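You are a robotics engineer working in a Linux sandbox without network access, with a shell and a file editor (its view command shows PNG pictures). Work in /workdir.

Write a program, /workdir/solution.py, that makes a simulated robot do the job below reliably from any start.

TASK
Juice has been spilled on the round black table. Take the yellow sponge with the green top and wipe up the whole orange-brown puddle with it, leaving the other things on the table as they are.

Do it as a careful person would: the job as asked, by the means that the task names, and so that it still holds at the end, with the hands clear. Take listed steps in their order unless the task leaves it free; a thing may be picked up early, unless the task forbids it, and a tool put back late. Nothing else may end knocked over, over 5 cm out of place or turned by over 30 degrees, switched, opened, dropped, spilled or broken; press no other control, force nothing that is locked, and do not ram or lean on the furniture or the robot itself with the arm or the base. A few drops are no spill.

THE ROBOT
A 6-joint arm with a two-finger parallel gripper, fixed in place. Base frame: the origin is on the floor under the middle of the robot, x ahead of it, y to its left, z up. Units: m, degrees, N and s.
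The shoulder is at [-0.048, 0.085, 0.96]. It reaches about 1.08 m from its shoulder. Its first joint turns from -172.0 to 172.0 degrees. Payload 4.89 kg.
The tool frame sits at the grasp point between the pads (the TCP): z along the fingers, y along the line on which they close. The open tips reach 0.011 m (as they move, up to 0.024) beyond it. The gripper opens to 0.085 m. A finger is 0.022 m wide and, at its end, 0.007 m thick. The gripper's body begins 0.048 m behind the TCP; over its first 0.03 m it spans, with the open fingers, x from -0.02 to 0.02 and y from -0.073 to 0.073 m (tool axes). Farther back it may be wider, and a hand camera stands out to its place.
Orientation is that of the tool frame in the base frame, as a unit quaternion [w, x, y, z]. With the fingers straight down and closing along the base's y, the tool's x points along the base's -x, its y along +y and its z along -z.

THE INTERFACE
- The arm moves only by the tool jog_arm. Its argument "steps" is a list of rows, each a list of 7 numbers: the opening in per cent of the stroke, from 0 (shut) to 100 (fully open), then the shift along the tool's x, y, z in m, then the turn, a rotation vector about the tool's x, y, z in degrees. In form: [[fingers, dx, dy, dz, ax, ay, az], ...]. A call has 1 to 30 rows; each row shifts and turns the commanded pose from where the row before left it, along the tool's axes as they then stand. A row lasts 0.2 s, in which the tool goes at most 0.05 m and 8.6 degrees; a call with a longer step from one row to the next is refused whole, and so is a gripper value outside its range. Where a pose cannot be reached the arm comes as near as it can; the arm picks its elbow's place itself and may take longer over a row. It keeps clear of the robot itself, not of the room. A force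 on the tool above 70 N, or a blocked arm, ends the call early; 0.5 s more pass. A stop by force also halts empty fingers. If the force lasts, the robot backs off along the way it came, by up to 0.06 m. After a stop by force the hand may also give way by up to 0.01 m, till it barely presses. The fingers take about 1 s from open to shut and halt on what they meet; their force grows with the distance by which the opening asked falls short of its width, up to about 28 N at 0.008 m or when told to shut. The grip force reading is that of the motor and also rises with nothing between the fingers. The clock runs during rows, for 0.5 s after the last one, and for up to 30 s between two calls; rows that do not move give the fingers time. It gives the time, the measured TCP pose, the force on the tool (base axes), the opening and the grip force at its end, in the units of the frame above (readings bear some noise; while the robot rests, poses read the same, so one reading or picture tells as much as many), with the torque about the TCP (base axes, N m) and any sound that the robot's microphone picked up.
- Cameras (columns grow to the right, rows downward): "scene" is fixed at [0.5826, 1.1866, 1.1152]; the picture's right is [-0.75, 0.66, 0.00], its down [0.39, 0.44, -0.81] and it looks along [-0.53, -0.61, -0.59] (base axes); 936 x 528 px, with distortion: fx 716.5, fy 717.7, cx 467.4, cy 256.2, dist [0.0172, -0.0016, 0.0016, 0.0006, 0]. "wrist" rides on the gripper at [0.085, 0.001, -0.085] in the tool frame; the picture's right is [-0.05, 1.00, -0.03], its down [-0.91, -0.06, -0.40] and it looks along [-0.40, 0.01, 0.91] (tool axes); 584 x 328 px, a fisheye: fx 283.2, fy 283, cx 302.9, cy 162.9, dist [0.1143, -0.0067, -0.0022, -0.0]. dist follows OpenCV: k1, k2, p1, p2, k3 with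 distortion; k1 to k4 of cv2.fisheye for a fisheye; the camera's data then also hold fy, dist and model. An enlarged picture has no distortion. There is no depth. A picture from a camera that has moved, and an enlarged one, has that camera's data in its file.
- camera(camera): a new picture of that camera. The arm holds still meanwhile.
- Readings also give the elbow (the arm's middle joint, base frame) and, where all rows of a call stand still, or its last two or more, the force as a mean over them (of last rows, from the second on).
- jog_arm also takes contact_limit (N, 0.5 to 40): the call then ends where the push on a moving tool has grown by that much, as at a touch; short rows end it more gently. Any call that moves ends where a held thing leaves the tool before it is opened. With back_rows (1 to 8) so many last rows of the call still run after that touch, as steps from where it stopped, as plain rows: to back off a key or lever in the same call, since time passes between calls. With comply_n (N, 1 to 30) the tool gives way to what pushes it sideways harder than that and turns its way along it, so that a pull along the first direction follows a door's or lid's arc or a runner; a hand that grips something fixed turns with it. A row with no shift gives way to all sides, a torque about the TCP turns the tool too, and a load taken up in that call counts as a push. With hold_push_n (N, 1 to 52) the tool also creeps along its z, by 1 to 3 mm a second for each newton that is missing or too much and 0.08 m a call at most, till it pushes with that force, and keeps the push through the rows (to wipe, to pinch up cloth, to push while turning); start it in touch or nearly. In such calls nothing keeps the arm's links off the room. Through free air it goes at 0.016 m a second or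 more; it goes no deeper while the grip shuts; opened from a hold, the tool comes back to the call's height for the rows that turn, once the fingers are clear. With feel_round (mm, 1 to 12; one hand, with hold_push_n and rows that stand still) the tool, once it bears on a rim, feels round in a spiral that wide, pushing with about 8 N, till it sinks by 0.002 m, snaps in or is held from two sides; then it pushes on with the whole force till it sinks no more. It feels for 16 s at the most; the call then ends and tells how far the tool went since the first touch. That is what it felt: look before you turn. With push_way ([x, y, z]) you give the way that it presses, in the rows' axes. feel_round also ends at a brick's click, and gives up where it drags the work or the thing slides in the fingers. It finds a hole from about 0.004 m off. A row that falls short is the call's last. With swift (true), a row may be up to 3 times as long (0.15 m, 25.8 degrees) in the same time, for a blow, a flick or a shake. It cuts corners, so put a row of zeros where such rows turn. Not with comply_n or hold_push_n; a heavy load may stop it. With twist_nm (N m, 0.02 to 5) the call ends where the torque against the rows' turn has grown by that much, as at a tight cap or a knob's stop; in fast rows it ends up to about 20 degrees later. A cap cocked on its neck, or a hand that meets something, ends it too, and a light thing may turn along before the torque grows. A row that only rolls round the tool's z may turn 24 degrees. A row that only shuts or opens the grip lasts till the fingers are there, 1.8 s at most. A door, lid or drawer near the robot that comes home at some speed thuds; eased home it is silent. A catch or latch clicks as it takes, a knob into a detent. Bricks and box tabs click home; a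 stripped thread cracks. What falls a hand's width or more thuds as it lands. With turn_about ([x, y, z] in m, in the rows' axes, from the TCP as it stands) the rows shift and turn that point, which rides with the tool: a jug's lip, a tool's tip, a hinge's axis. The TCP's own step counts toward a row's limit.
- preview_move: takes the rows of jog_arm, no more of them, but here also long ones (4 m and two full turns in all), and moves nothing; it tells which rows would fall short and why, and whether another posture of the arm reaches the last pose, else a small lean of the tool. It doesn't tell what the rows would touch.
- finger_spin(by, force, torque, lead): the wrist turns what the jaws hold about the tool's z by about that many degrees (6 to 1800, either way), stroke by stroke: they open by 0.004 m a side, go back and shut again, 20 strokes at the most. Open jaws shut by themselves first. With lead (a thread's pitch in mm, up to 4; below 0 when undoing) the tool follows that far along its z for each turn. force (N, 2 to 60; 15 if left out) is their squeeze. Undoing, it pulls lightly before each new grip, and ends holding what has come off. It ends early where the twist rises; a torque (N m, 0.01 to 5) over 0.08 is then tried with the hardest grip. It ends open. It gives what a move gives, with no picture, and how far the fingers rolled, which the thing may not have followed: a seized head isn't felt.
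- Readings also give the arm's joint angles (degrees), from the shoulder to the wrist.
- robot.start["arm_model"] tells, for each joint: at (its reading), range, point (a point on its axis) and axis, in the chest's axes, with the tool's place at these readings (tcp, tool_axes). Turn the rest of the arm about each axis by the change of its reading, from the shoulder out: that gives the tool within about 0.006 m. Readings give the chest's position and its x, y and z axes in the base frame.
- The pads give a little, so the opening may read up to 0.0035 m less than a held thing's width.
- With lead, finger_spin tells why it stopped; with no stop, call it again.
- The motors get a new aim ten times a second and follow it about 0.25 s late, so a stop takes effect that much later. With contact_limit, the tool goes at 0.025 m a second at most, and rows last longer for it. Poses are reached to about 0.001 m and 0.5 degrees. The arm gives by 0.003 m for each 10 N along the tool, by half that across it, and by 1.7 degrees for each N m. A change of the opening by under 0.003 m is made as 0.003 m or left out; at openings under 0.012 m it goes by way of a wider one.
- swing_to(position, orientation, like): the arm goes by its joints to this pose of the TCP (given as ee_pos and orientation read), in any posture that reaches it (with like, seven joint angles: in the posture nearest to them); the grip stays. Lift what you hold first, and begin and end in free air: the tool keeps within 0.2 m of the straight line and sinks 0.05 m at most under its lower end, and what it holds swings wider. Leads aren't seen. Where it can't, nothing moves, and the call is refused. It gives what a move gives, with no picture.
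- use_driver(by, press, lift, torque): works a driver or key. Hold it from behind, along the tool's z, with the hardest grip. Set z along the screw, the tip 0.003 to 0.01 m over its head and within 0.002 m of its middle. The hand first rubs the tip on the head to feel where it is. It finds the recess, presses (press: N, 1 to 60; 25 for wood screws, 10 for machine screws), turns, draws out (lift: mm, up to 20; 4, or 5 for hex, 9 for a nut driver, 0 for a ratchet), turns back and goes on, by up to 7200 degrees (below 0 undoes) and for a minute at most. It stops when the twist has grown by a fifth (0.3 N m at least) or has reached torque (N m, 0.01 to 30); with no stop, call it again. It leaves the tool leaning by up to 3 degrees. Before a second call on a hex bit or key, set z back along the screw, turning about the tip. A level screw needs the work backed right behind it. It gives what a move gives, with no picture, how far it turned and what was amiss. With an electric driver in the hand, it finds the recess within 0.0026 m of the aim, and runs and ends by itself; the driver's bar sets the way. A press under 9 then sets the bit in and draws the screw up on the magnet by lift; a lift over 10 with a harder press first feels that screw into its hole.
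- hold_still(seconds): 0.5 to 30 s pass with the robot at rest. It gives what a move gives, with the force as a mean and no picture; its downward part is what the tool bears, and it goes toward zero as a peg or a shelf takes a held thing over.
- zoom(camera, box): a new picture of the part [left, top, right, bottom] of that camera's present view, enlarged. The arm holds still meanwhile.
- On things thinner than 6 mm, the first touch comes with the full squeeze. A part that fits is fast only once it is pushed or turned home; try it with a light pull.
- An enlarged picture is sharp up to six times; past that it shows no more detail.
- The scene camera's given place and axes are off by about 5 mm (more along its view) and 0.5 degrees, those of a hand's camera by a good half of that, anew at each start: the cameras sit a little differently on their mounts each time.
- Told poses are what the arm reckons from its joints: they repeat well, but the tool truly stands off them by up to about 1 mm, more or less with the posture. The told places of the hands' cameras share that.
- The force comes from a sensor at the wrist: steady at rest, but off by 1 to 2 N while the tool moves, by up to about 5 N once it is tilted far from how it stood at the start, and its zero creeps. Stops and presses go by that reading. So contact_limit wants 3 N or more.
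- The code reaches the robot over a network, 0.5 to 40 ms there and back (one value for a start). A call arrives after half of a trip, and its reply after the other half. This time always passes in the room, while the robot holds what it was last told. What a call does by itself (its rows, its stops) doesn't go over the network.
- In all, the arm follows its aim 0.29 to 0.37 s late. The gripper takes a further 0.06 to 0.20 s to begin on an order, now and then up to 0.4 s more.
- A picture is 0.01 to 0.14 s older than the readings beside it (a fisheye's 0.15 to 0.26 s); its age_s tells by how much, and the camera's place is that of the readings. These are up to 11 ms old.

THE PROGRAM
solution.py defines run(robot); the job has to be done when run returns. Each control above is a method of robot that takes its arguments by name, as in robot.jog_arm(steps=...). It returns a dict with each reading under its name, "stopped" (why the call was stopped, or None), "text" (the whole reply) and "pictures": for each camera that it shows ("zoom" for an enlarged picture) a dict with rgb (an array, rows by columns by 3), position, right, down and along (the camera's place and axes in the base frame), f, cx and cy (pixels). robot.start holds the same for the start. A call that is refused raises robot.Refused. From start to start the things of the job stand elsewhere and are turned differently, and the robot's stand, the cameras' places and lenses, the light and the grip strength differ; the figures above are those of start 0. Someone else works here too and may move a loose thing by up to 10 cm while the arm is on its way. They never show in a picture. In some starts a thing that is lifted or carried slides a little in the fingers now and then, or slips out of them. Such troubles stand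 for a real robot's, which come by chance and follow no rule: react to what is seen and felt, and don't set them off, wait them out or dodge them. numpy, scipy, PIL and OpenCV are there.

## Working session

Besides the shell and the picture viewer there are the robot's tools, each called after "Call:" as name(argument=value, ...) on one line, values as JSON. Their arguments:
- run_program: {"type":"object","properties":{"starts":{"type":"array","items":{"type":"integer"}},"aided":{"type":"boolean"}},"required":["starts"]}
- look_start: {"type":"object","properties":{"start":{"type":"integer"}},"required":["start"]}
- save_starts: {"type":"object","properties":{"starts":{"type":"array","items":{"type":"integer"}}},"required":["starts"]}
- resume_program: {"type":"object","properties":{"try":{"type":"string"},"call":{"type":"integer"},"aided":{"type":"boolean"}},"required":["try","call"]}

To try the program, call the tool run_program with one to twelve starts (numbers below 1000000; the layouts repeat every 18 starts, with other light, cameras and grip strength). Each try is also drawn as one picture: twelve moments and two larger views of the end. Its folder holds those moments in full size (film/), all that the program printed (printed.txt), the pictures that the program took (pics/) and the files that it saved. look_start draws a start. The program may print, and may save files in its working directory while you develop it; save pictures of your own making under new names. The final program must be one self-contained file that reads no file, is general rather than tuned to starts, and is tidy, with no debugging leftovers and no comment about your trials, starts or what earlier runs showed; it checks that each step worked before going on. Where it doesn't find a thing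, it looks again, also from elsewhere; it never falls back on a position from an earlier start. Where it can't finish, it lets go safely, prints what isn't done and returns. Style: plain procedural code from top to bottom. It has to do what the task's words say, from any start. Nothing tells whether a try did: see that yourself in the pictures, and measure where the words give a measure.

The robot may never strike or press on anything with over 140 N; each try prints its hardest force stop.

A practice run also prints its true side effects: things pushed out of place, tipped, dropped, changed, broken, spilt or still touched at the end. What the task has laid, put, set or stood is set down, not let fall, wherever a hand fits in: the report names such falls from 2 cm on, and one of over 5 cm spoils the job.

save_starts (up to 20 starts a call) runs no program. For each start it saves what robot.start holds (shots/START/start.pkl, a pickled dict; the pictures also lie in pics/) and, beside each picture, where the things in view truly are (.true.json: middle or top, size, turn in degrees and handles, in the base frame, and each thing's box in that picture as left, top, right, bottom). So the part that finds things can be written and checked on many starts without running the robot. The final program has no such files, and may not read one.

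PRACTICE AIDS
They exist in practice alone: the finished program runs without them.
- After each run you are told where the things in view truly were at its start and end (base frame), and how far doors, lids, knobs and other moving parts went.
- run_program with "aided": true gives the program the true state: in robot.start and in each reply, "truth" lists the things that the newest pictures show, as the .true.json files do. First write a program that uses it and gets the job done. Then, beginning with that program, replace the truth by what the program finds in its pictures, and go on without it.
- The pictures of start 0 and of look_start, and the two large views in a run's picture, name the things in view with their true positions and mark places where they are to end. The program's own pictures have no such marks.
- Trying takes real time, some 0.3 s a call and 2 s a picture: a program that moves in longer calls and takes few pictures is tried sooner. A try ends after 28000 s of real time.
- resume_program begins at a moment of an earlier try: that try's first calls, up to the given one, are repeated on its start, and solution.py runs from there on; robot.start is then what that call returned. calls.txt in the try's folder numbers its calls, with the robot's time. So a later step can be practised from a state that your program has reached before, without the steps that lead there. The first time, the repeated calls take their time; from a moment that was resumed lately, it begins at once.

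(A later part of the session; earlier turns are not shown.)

View /workdir/pics/m0.png

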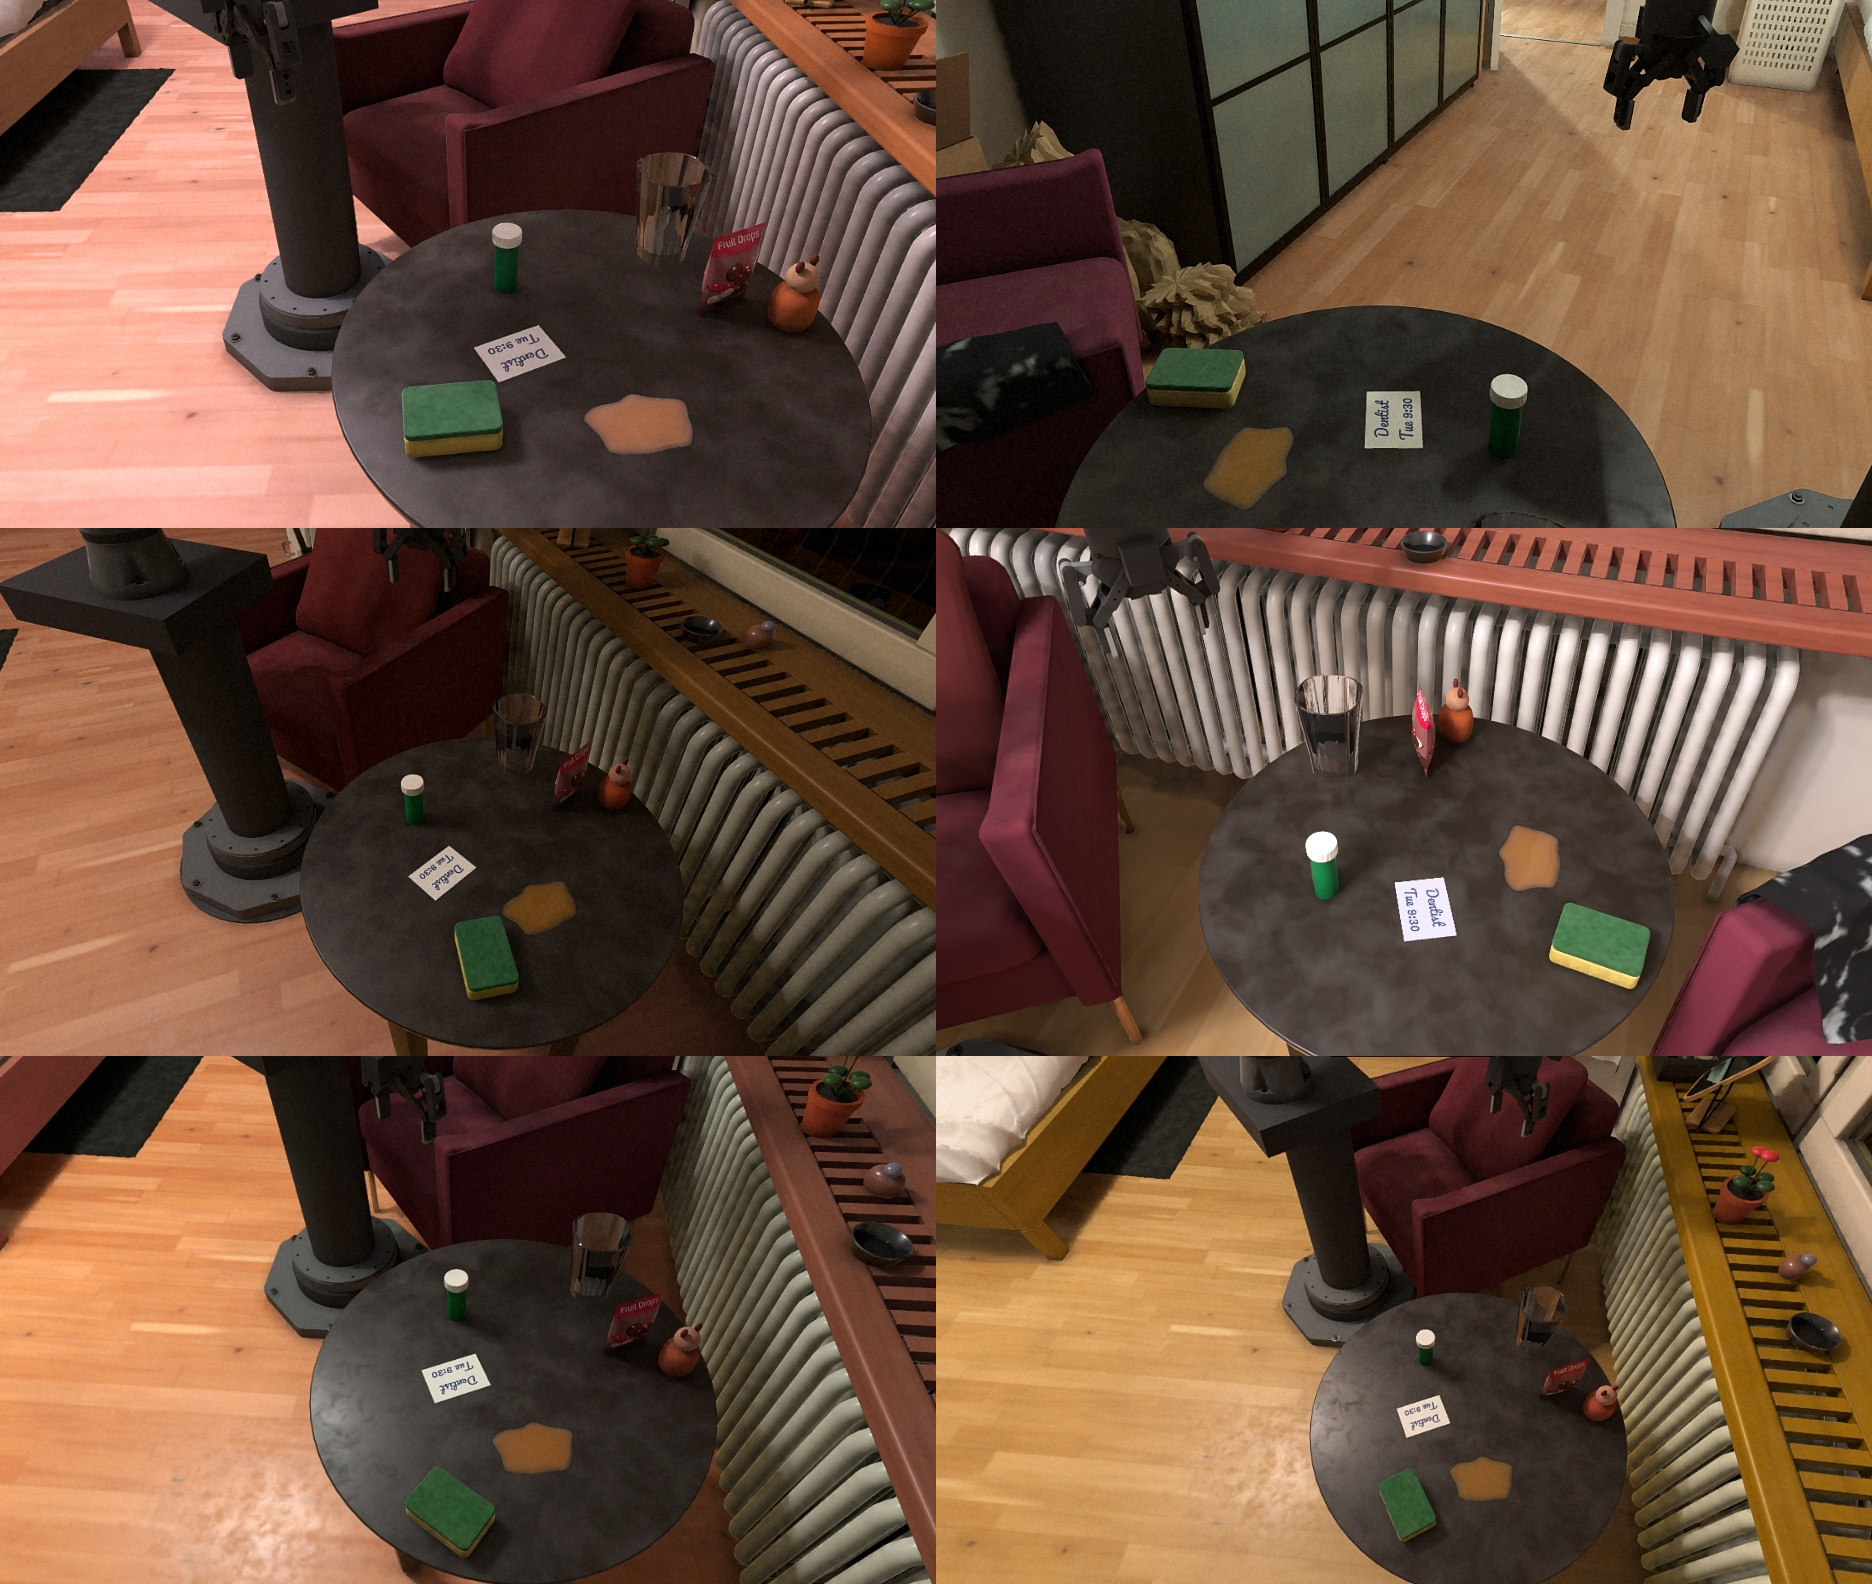

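View /workdir/pics/m1.png

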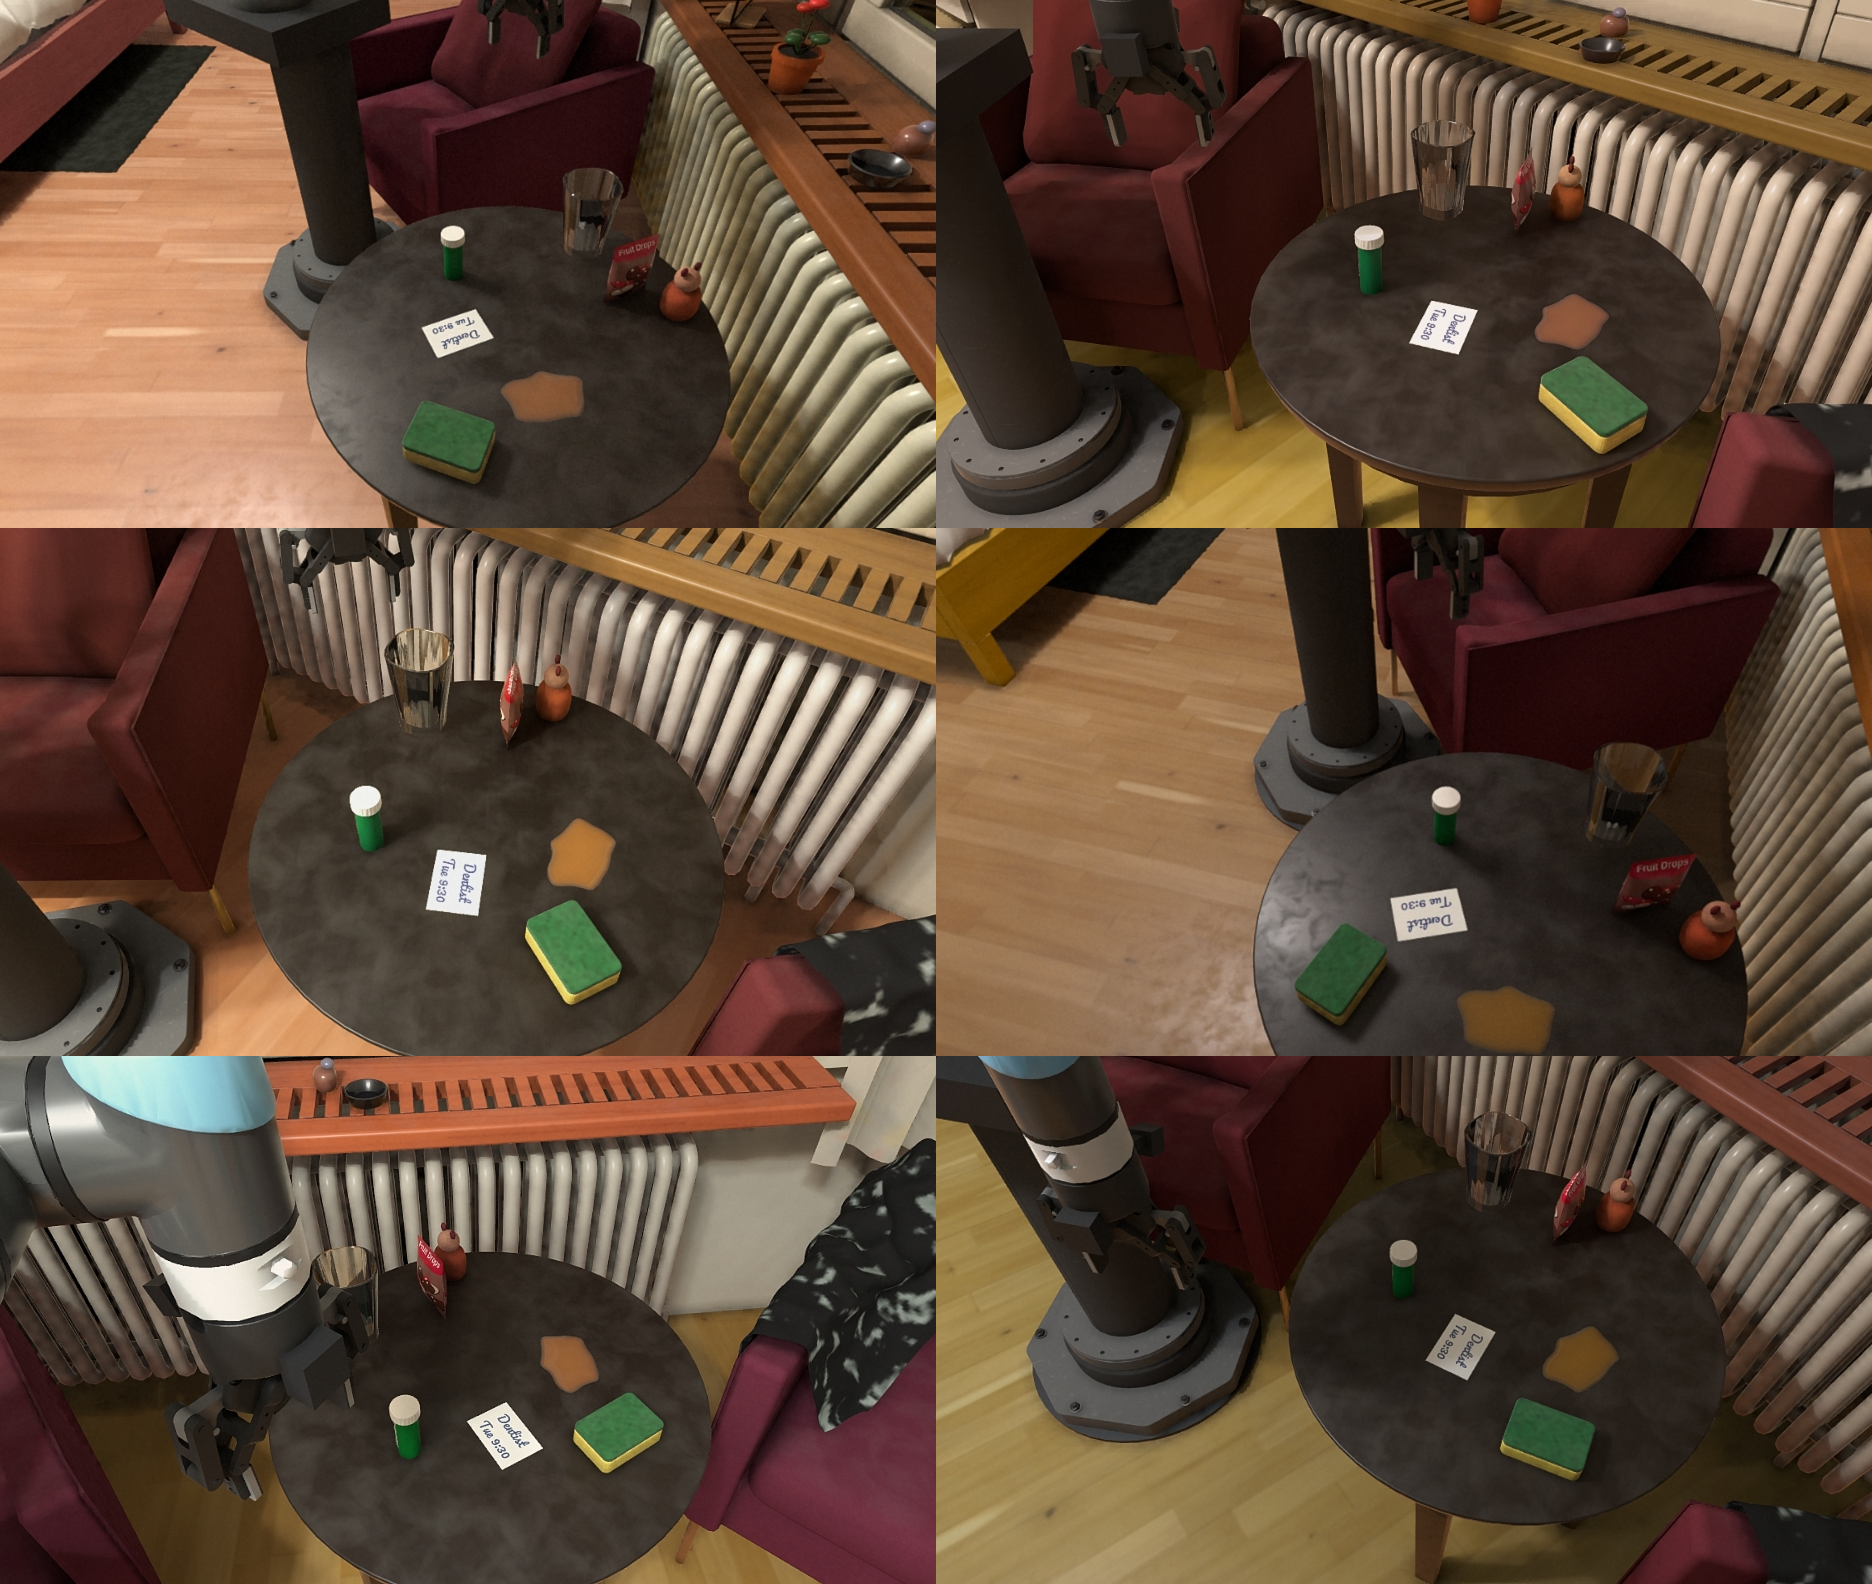

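View /workdir/pics/m2.png

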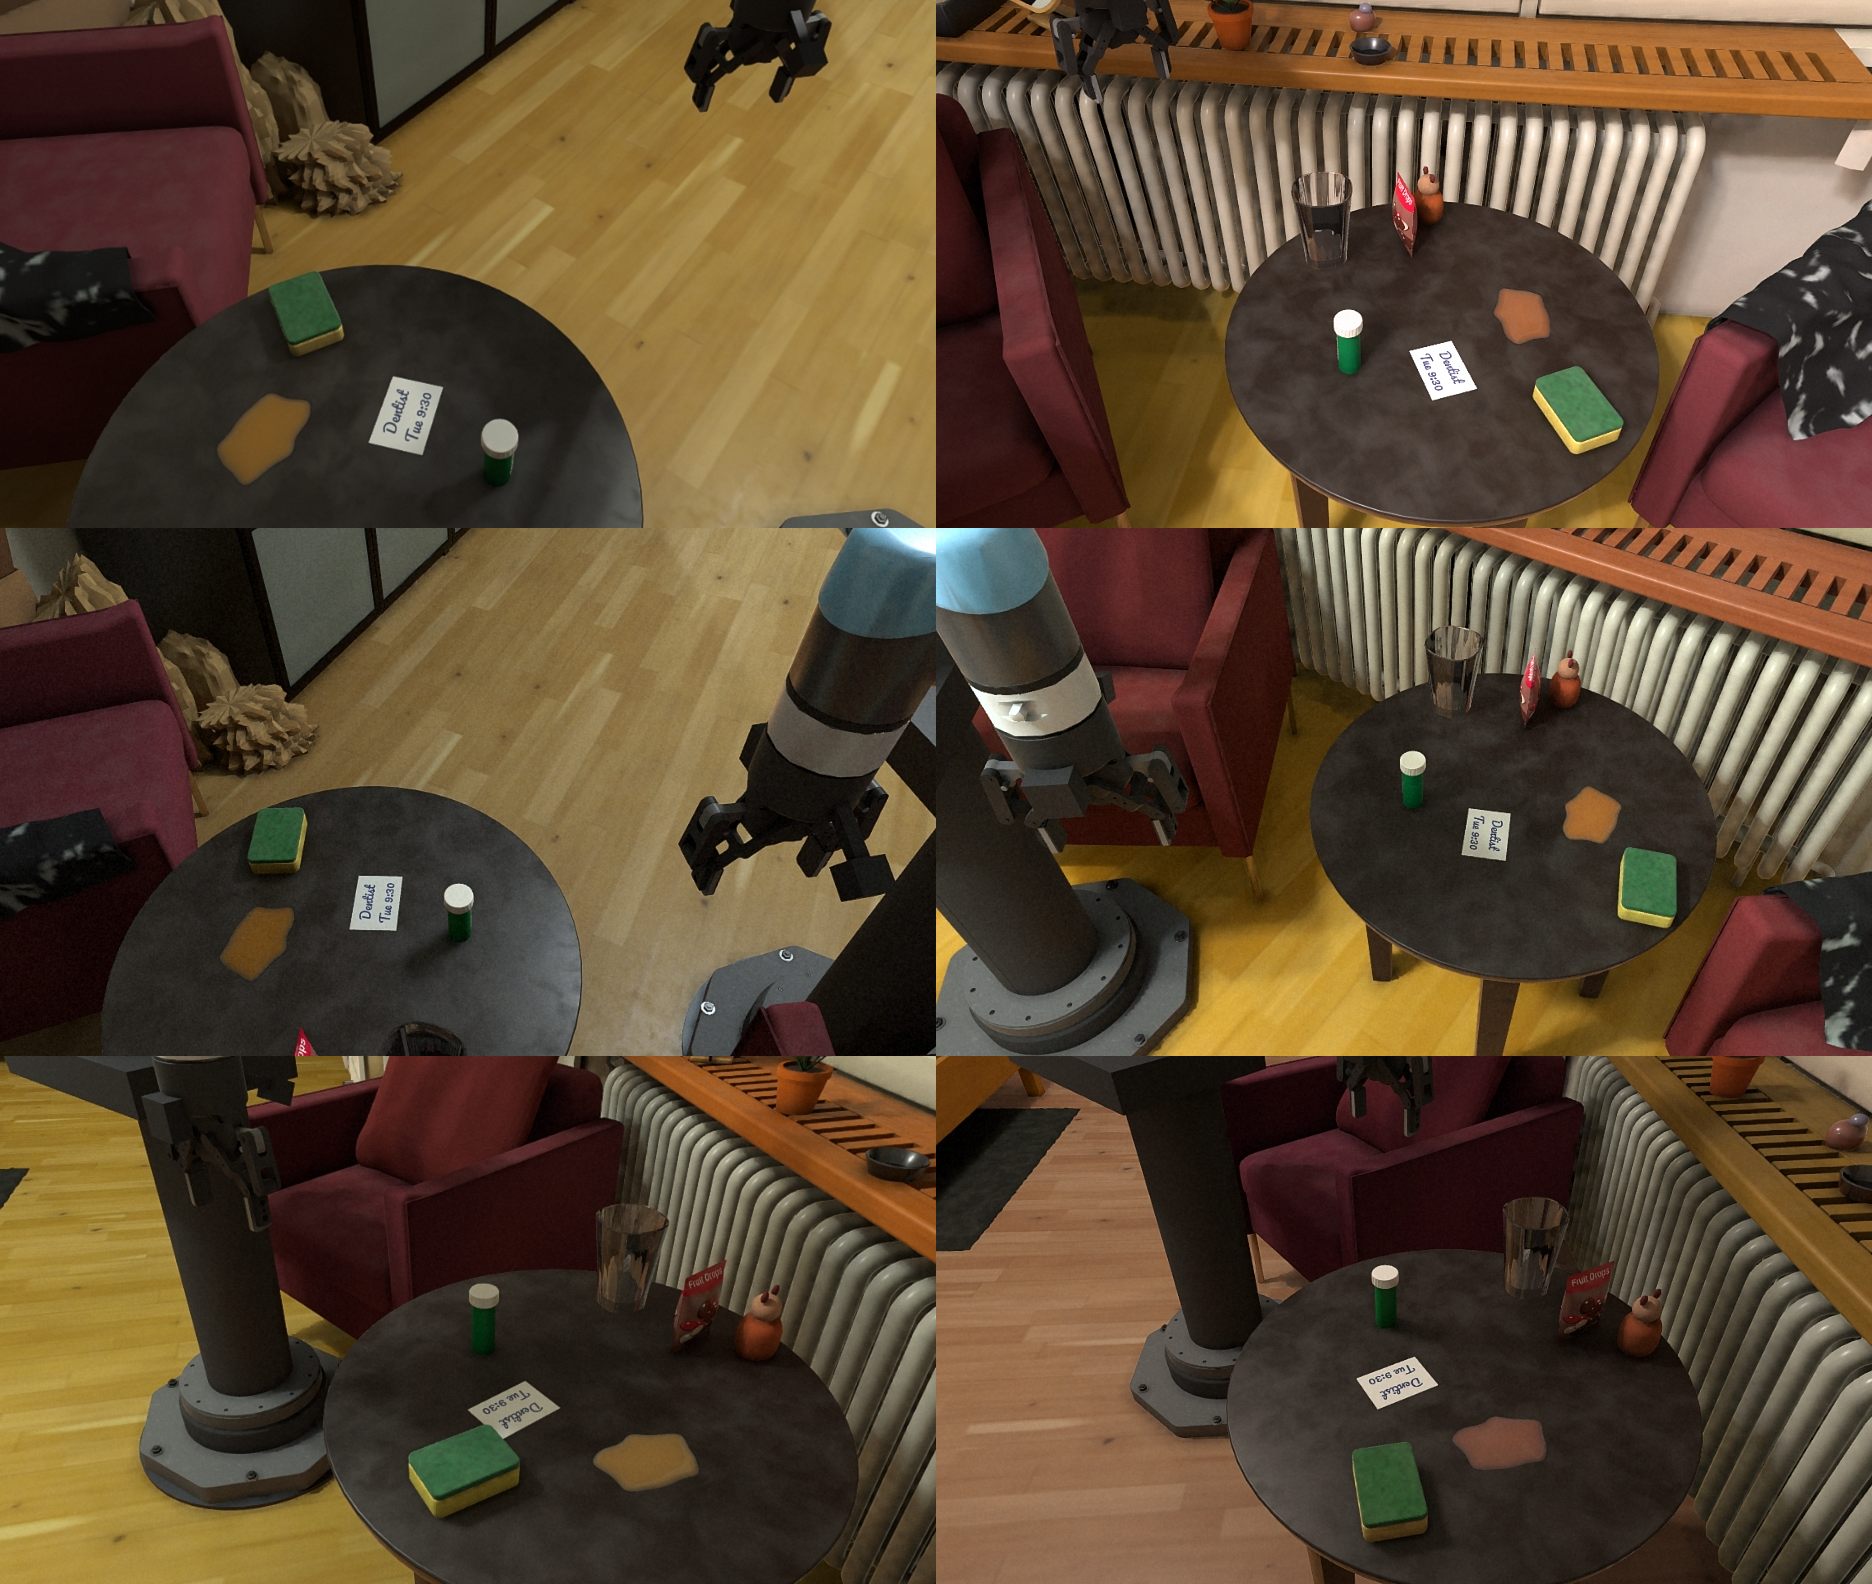

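```bash
mkdir -p /workdir/dev; cd /workdir; cat > dev/geo.py <<'E'
import pickle,json,numpy as np,cv2
def project(pic,P):
    d=np.asarray(P,float)-pic['position']
    x,y,z=d@pic['right'],d@pic['down'],d@pic['along']
    k=pic.get('dist'); m=pic.get('model')
    if m=='fisheye':
        r=np.hypot(x,y)+1e-12; t=np.arctan2(r,z)
        s=t*(1+k[0]*t**2+k[1]*t**4+k[2]*t**6+k[3]*t**8)/r
        u,v=x*s,y*s
    else:
        u,v=x/z,y/z
        if k is not None:
            r2=u*u+v*v; s=1+k[0]*r2+k[1]*r2**2+k[4]*r2**3
            u,v=u*s+2*k[2]*u*v+k[3]*(r2+2*u*u), v*s+k[2]*(r2+2*v*v)+2*k[3]*u*v
    return np.stack([pic['cx']+pic['f']*u,pic['cy']+pic.get('fy',pic['f'])*v],-1)
def top(pic,z,c,half=0.35,res=0.001):
    n=int(2*half/res)
    g=(np.arange(n)+0.5)*res-half
    X,Y=np.meshgrid(c[0]+g,c[1]-g)
    uv=project(pic,np.stack([X,Y,np.full_like(X,z)],-1)).astype(np.float32)
    return cv2.remap(pic['rgb'],uv[...,0],uv[...,1],cv2.INTER_LINEAR),X,Y
def load(i):
    s=pickle.load(open(f'/workdir/shots/{i}/start.pkl','rb'))
    t={}
    for c in('scene','wrist'):
        for th in json.load(open(f'/workdir/shots/{i}/pics/000_{c}.true.json'))['things']: t[th['name']]=th
    return s,t
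E
cat > dev/a.py <<'E'
from geo import *
from PIL import Image
ims=[]
for i in range(18):
    s,t=load(i)
    z=t['sponge']['top_z']-0.032
    im,X,Y=top(s['pictures']['scene'],z,(0.18,0.8),0.4,0.002)
    im=im.copy()
    b=np.array(s['chest position'])+np.array(s['arm_model']['point'][0])
    R=np.hypot(X-b[0],Y-b[1])
    for r in (0.9,0.95,1.0): im[abs(R-r)<0.001]=(0,255,255)
    cv2.putText(im,str(i),(5,20),0,0.7,(255,255,255),2)
    ims.append(im)
    c=np.array(t['sponge']['corners'])[:,:2]; e=[c[1]-c[0],c[2]-c[1]]; L=max(e,key=np.linalg.norm)
    d=np.array(t['sponge']['centre'][:2])-b[:2]
    a=(np.degrees(np.arctan2(L[1],L[0])-np.arctan2(d[1],d[0]))+90)%180-90
    w=s['pictures']['wrist']
    print(i,b.round(3),'z',round(z,3),'r',np.linalg.norm(d).round(3),'long axis vs radial',a.round(),[np.linalg.norm(x).round(3) for x in e], (w['position']-s['ee_pos']).round(3),w['along'],w['f'],w['rgb'].shape,w['model'],list(t.keys())[1:0])
Image.fromarray(np.vstack([np.hstack(ims[k*5:k*5+5]+[ims[0]*0]*(5-len(ims[k*5:k*5+5]))) for k in range(4)])).save('/workdir/pics/tops.png')
E
cd dev; python3 a.py
```

```text
0 [ 0.06 -0.    0.96] z 0.554 r 0.839 long axis vs radial 71.0 [np.float64(0.09), np.float64(0.06)] [-0.086  0.001  0.085] [ 0.4013  0.0101 -0.9159] 283.2 (328, 584, 3) fisheye []
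1 [0.06 0.   0.96] z 0.549 r 0.955 long axis vs radial -10.0 [np.float64(0.059), np.float64(0.09)] [-0.081  0.002  0.085] [ 0.5001  0.0358 -0.8652] 275.9 (328, 584, 3) fisheye []
2 [0.06 0.   0.96] z 0.544 r 0.831 long axis vs radial -33.0 [np.float64(0.089), np.float64(0.06)] [-0.08   0.005  0.08 ] [ 0.4948  0.064  -0.8667] 292.0 (328, 584, 3) fisheye []
3 [ 0.06 -0.    0.96] z 0.547 r 0.913 long axis vs radial -31.0 [np.float64(0.09), np.float64(0.06)] [-0.078 -0.002  0.08 ] [ 0.4184  0.013  -0.9082] 293.1 (328, 584, 3) fisheye []
4 [0.06 0.   0.96] z 0.556 r 0.947 long axis vs radial 31.0 [np.float64(0.059), np.float64(0.09)] [-0.085 -0.005  0.084] [ 0.4019  0.0047 -0.9157] 269.7 (328, 584, 3) fisheye []
5 [ 0.06 -0.    0.96] z 0.552 r 0.885 long axis vs radial 7.0 [np.float64(0.06), np.float64(0.09)] [-0.084  0.003  0.083] [ 0.4995 -0.048  -0.8649] 273.8 (328, 584, 3) fisheye []
6 [0.06 0.   0.96] z 0.552 r 0.873 long axis vs radial 46.0 [np.float64(0.06), np.float64(0.09)] [-0.083 -0.001  0.079] [ 0.4768 -0.0296 -0.8785] 278.4 (328, 584, 3) fisheye []
7 [0.06 0.   0.96] z 0.554 r 0.938 long axis vs radial -36.0 [np.float64(0.089), np.float64(0.059)] [-0.08   0.001  0.085] [ 0.3787  0.0358 -0.9248] 280.7 (328, 584, 3) fisheye []
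8 [0.06 0.   0.96] z 0.557 r 0.823 long axis vs radial -55.0 [np.float64(0.089), np.float64(0.06)] [-0.083  0.001  0.08 ] [ 0.4702 -0.0471 -0.8813] 279.7 (328, 584, 3) fisheye []
9 [0.06 0.   0.96] z 0.542 r 0.834 long axis vs radial -42.0 [np.float64(0.089), np.float64(0.06)] [-0.085  0.001  0.084] [ 0.5023  0.0321 -0.8641] 282.5 (328, 584, 3) fisheye []
10 [ 0.06 -0.    0.96] z 0.545 r 0.827 long axis vs radial 3.0 [np.float64(0.06), np.float64(0.089)] [-0.084 -0.005  0.082] [ 0.3811  0.029  -0.9241] 275.7 (328, 584, 3) fisheye []
11 [ 0.06 -0.    0.96] z 0.54 r 0.865 long axis vs radial 7.0 [np.float64(0.06), np.float64(0.09)] [-0.075  0.005  0.08 ] [ 0.4132 -0.0452 -0.9095] 296.6 (328, 584, 3) fisheye []
12 [0.06 0.   0.96] z 0.553 r 0.873 long axis vs radial -51.0 [np.float64(0.09), np.float64(0.06)] [-0.077 -0.005  0.08 ] [ 0.4346  0.0321 -0.9001] 272.3 (328, 584, 3) fisheye []
13 [0.06 0.   0.96] z 0.558 r 0.872 long axis vs radial -84.0 [np.float64(0.09), np.float64(0.06)] [-0.086 -0.002  0.085] [ 0.3491 -0.0324 -0.9365] 296.4 (328, 584, 3) fisheye []
14 [ 0.06 -0.    0.96] z 0.544 r 0.902 long axis vs radial -86.0 [np.float64(0.089), np.float64(0.06)] [-0.082  0.005  0.084] [ 0.3725  0.0644 -0.9258] 273.2 (328, 584, 3) fisheye []
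15 [0.06 0.   0.96] z 0.556 r 0.971 long axis vs radial 83.0 [np.float64(0.089), np.float64(0.059)] [-0.076  0.     0.083] [ 0.4937 -0.0152 -0.8695] 268.2 (328, 584, 3) fisheye []
16 [0.06 0.   0.96] z 0.541 r 0.807 long axis vs radial 82.0 [np.float64(0.09), np.float64(0.06)] [-0.086  0.002  0.085] [ 0.4802 -0.0085 -0.8772] 277.9 (328, 584, 3) fisheye []
17 [ 0.06 -0.    0.96] z 0.557 r 0.86 long axis vs radial -20.0 [np.float64(0.06), np.float64(0.09)] [-0.08  -0.005  0.079] [ 0.4345 -0.0465 -0.8995] 279.5 (328, 584, 3) fisheye []
```

View /workdir/pics/tops.png

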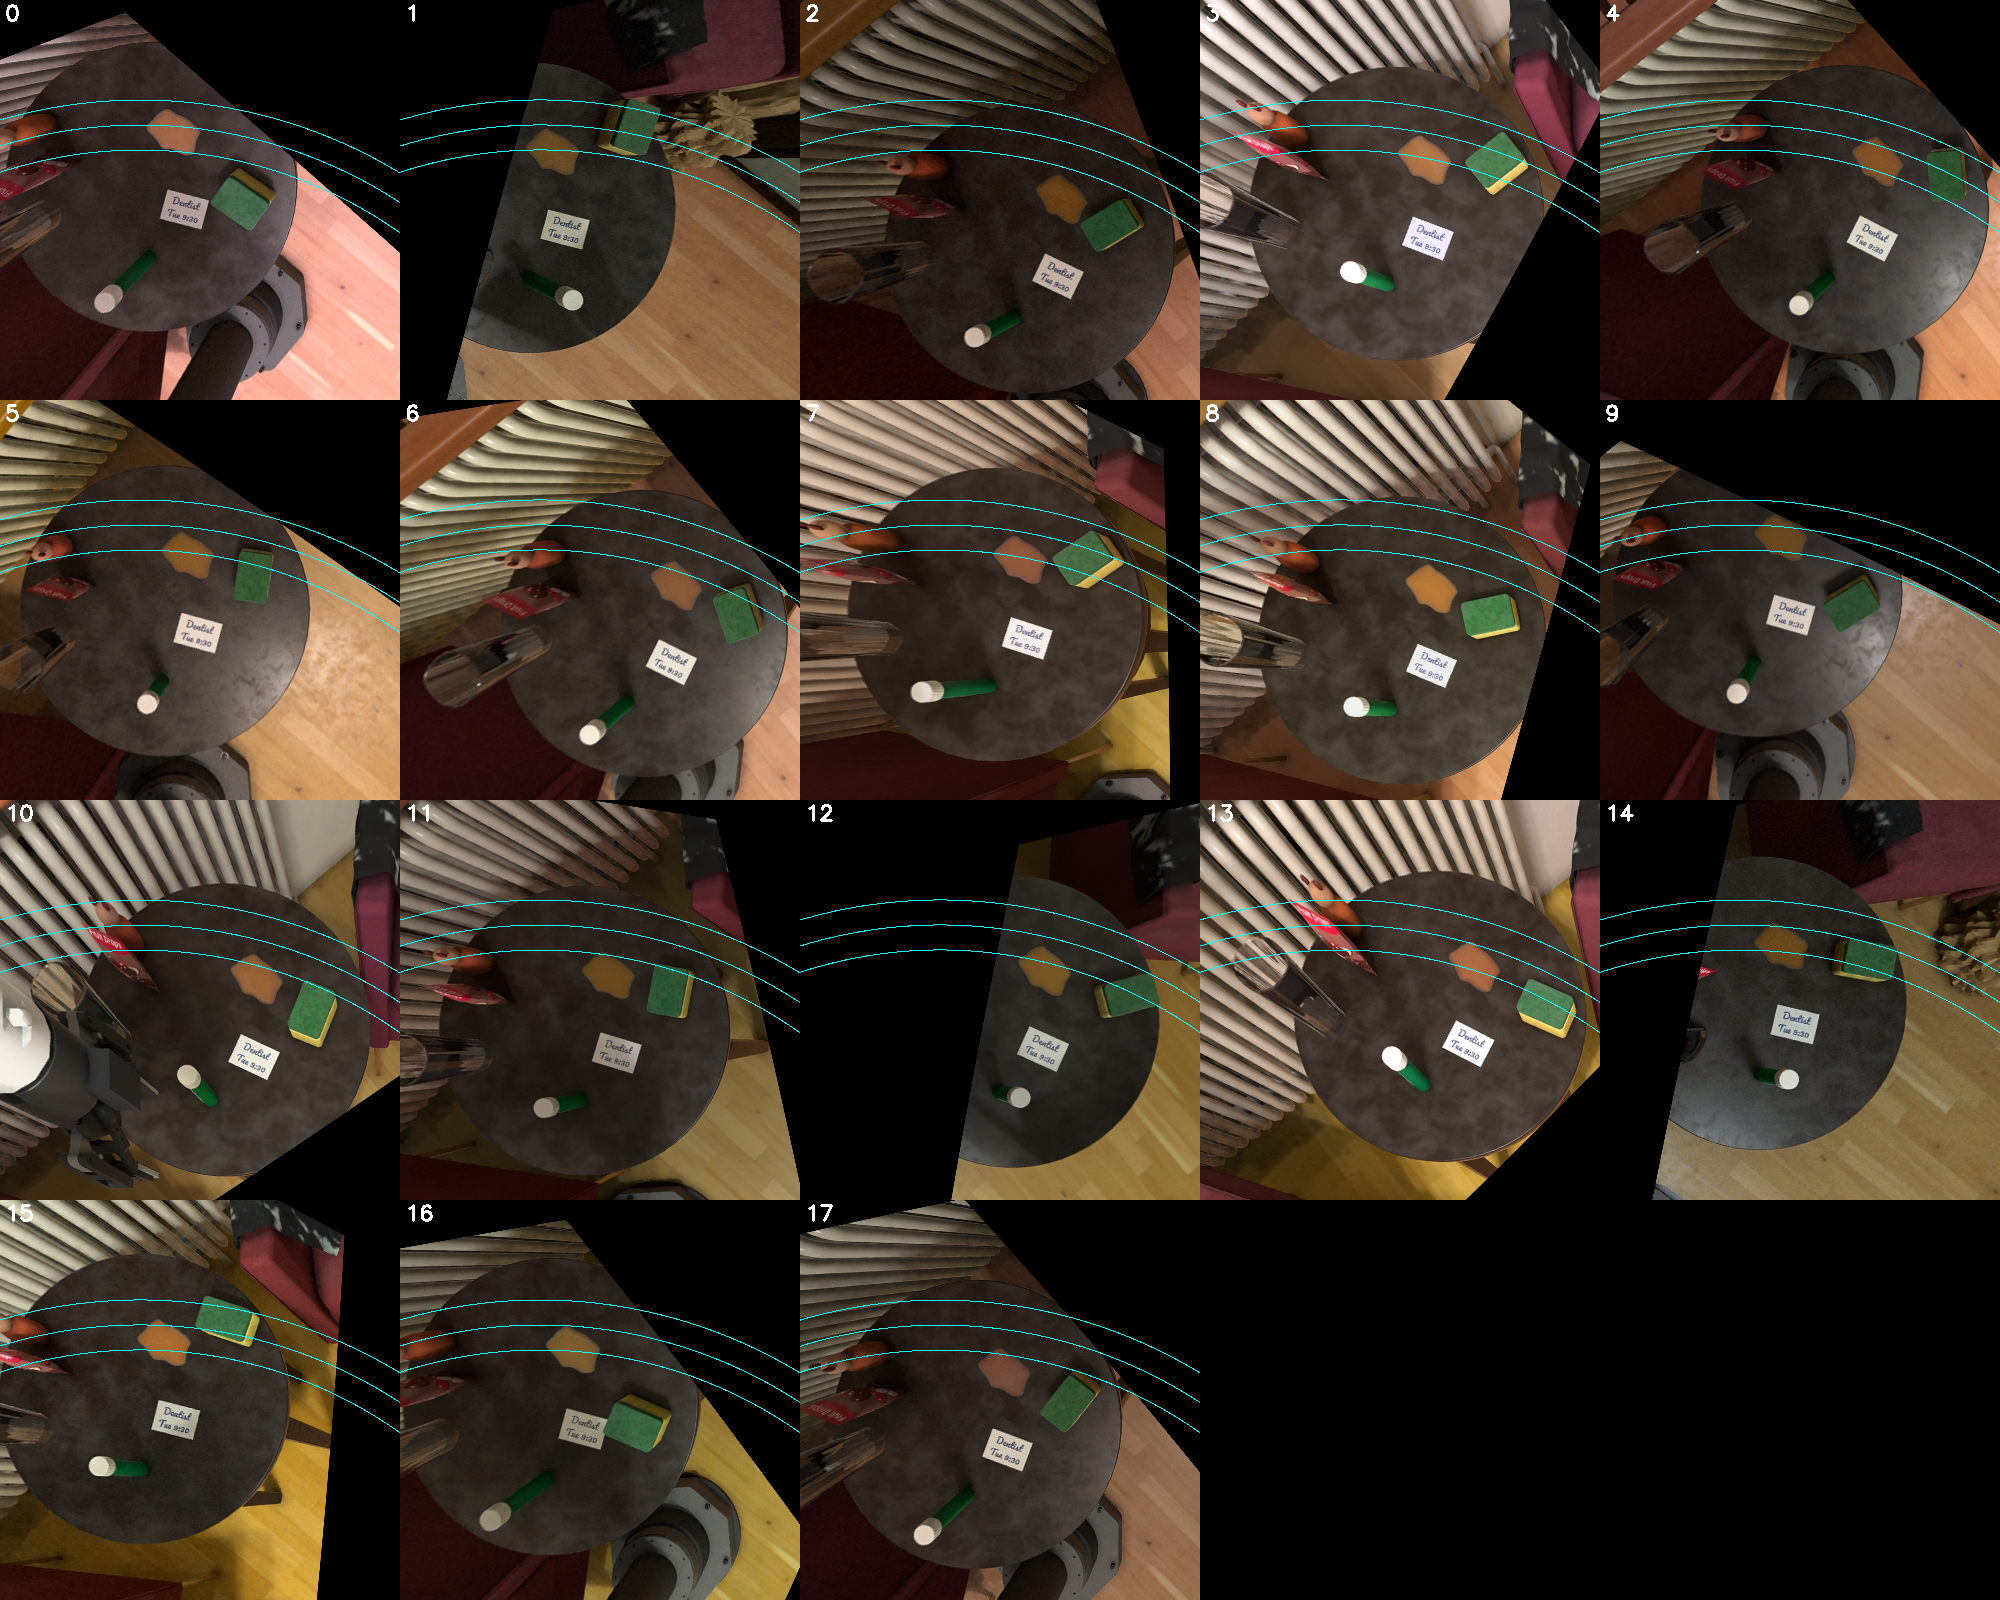

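```bash
cd /workdir/dev; cat > kin.py <<'E'
import numpy as np
from scipy.spatial.transform import Rotation as Rot
def rod(a,t):
    K=np.array([[0,-a[2],a[1]],[a[2],0,-a[0]],[-a[1],a[0],0]])
    return np.eye(3)+np.sin(t)*K+(1-np.cos(t))*K@K
def model(s):
    m=s['arm_model']; C=np.array(s['chest axes']).T; c=np.array(s['chest position'])
    idx=[i for i in range(7) if np.linalg.norm(m['axis'][i])>.5]
    ax=np.array(m['axis'])[idx]@C.T
    return dict(idx=idx,at=np.radians(m['at'])[idx],rng=np.radians(m['range'])[idx],pt=np.array(m['point'])[idx]@C.T+c,ax=ax/np.linalg.norm(ax,axis=1)[:,None],tcp=C@m['tcp']+c,R=Rot.from_matrix(C@np.array(m['tool_axes']).T).as_matrix())
def fk(m,q):
    R=np.eye(3);t=np.zeros(3);A=[];P=[]
    for a,p,d in zip(m['ax'],m['pt'],q-m['at']):
        A.append(R@a);P.append(R@p+t)
        Q=rod(a,d); t=t+R@(p-Q@p); R=R@Q
    p=R@m['tcp']+t; A=np.array(A)
    return p,R@m['R'],np.vstack([np.cross(A,p-np.array(P)).T,A.T])
def ik(m,p,R,q):
    q=q.copy()
    for _ in range(60):
        pp,RR,J=fk(m,q)
        e=np.r_[p-pp,Rot.from_matrix(R@RR.T).as_rotvec()]
        if np.linalg.norm(e)<1e-4: return q
        d=J.T@np.linalg.solve(J@J.T+1e-5*np.eye(6),e)
        q+=d*min(1,.4/abs(d).max()); q[2]=max(q[2],.03)
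    return None
def ori(yaw,lean,side=0):
    return (Rot.from_euler('z',yaw,degrees=True)*Rot.from_euler('x',180,degrees=True)*Rot.from_euler('x',side,degrees=True)*Rot.from_euler('y',lean,degrees=True)).as_matrix()
if __name__=='__main__':
    from geo import load
    s,t=load(0); m=model(s)
    print(ori(90,20))
    az=75
    for z in (0.575,0.7,0.8):
      for lean in (0,15,20,25,30,40):
        out=[]
        for al in (-90,-60,-30,-15,0,15,30,60,90):
            best=None
            q=np.radians([67,60,50,110,90,67+180-az-al])
            for r in np.arange(.8,1.1,.004):
                q=ik(m,np.array([.06+r*np.cos(np.radians(az)),r*np.sin(np.radians(az)),z]),ori(az+al,lean),q)
                if q is None or q[2]<np.radians(12):break
                best=(round(float(r),3),int((np.degrees(q[5])+180)%360-180))
            out.append(best)
        print(z,lean,out)
E
python3 kin.py
python3 -c "
from PIL import Image
a=[Image.open(f'/workdir/shots/{i}/pics/000_scene.png').crop(b).resize((600,660),Image.LANCZOS).point(lambda v:255*(v/255)**.55) for i,b in ((14,(636,70,936,400)),(15,(0,30,300,360)),(10,(130,130,430,460)))]
im=Image.new('RGB',(1800,660))
for k in range(3): im.paste(a[k],(600*k,0))
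im.save('/workdir/pics/grip.png')"
```

```text
[[ 1.40512602e-16  1.00000000e+00  1.94289029e-16]
 [ 9.39692621e-01 -1.92554306e-16  3.42020143e-01]
 [ 3.42020143e-01  1.38777878e-16 -9.39692621e-01]]
0.575 0 [(0.908, -98), (0.908, -128), (0.908, -158), (0.908, -173), (0.908, 171), (0.908, 156), (0.908, 141), (0.908, 111), (0.908, 81)]
0.575 15 [(0.904, -94), (0.932, -126), (0.952, -157), (0.956, -172), (0.96, 171), (0.96, 156), (0.952, 140), (0.932, 108), (0.904, 77)]
0.575 20 [(0.9, -93), (0.936, -125), (0.964, -157), (0.972, -172), (0.976, 171), (0.972, 156), (0.968, 140), (0.94, 107), (0.904, 75)]
0.575 25 [(0.896, -92), (0.94, -125), (0.972, -157), (0.984, -172), (0.988, 172), (0.984, 156), (0.976, 140), (0.948, 107), (0.9, 73)]
0.575 30 [(0.892, -90), (0.944, -125), (0.98, -157), (0.992, -172), (0.996, 172), (0.996, 157), (0.988, 141), (0.952, 106), (0.896, 71)]
0.575 40 [(0.884, -88), (0.944, -126), (0.988, -159), (1.004, -173), (1.008, 173), (1.008, 158), (0.996, 143), (0.956, 106), (0.884, 66)]
0.7 0 [(0.92, -98), (0.92, -128), (0.92, -158), (0.92, -173), (0.92, 171), (0.92, 156), (0.92, 141), (0.92, 111), (0.92, 81)]
0.7 15 [(0.916, -94), (0.948, -125), (0.968, -157), (0.976, -172), (0.976, 171), (0.976, 156), (0.972, 140), (0.948, 108), (0.916, 77)]
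0.7 20 [(0.916, -93), (0.956, -125), (0.984, -157), (0.992, -172), (0.996, 172), (0.992, 156), (0.984, 140), (0.956, 108), (0.916, 75)]
0.7 25 [(0.912, -92), (0.96, -125), (0.996, -157), (1.004, -172), (1.008, 172), (1.008, 156), (1.0, 141), (0.964, 107), (0.912, 73)]
0.7 30 [(0.912, -90), (0.968, -125), (1.008, -157), (1.016, -172), (1.024, 172), (1.02, 157), (1.012, 141), (0.972, 107), (0.912, 71)]
0.7 40 [(0.904, -88), (0.972, -126), (1.02, -159), (1.036, -173), (1.04, 173), (1.04, 159), (1.028, 143), (0.98, 106), (0.904, 66)]
0.8 0 [(0.916, -98), (0.916, -128), (0.916, -158), (0.916, -173), (0.916, 171), (0.916, 156), (0.916, 141), (0.916, 111), (0.916, 81)]
0.8 15 [(0.916, -94), (0.948, -125), (0.968, -157), (0.976, -172), (0.98, 171), (0.976, 156), (0.972, 140), (0.948, 108), (0.916, 77)]
0.8 20 [(0.912, -93), (0.956, -125), (0.984, -157), (0.992, -172), (0.996, 172), (0.996, 156), (0.988, 140), (0.956, 108), (0.912, 75)]
0.8 25 [(0.912, -92), (0.964, -125), (1.0, -157), (1.008, -172), (1.012, 172), (1.012, 156), (1.0, 141), (0.964, 107), (0.912, 73)]
0.8 30 [(0.912, -90), (0.972, -125), (1.012, -157), (1.024, -172), (1.028, 172), (1.024, 157), (1.016, 141), (0.972, 107), (0.908, 71)]
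0.8 40 [(0.908, -88), (0.98, -126), (1.032, -159), (1.044, -173), (1.052, 173), (1.048, 159), (1.036, 144), (0.988, 107), (0.904, 66)]
```

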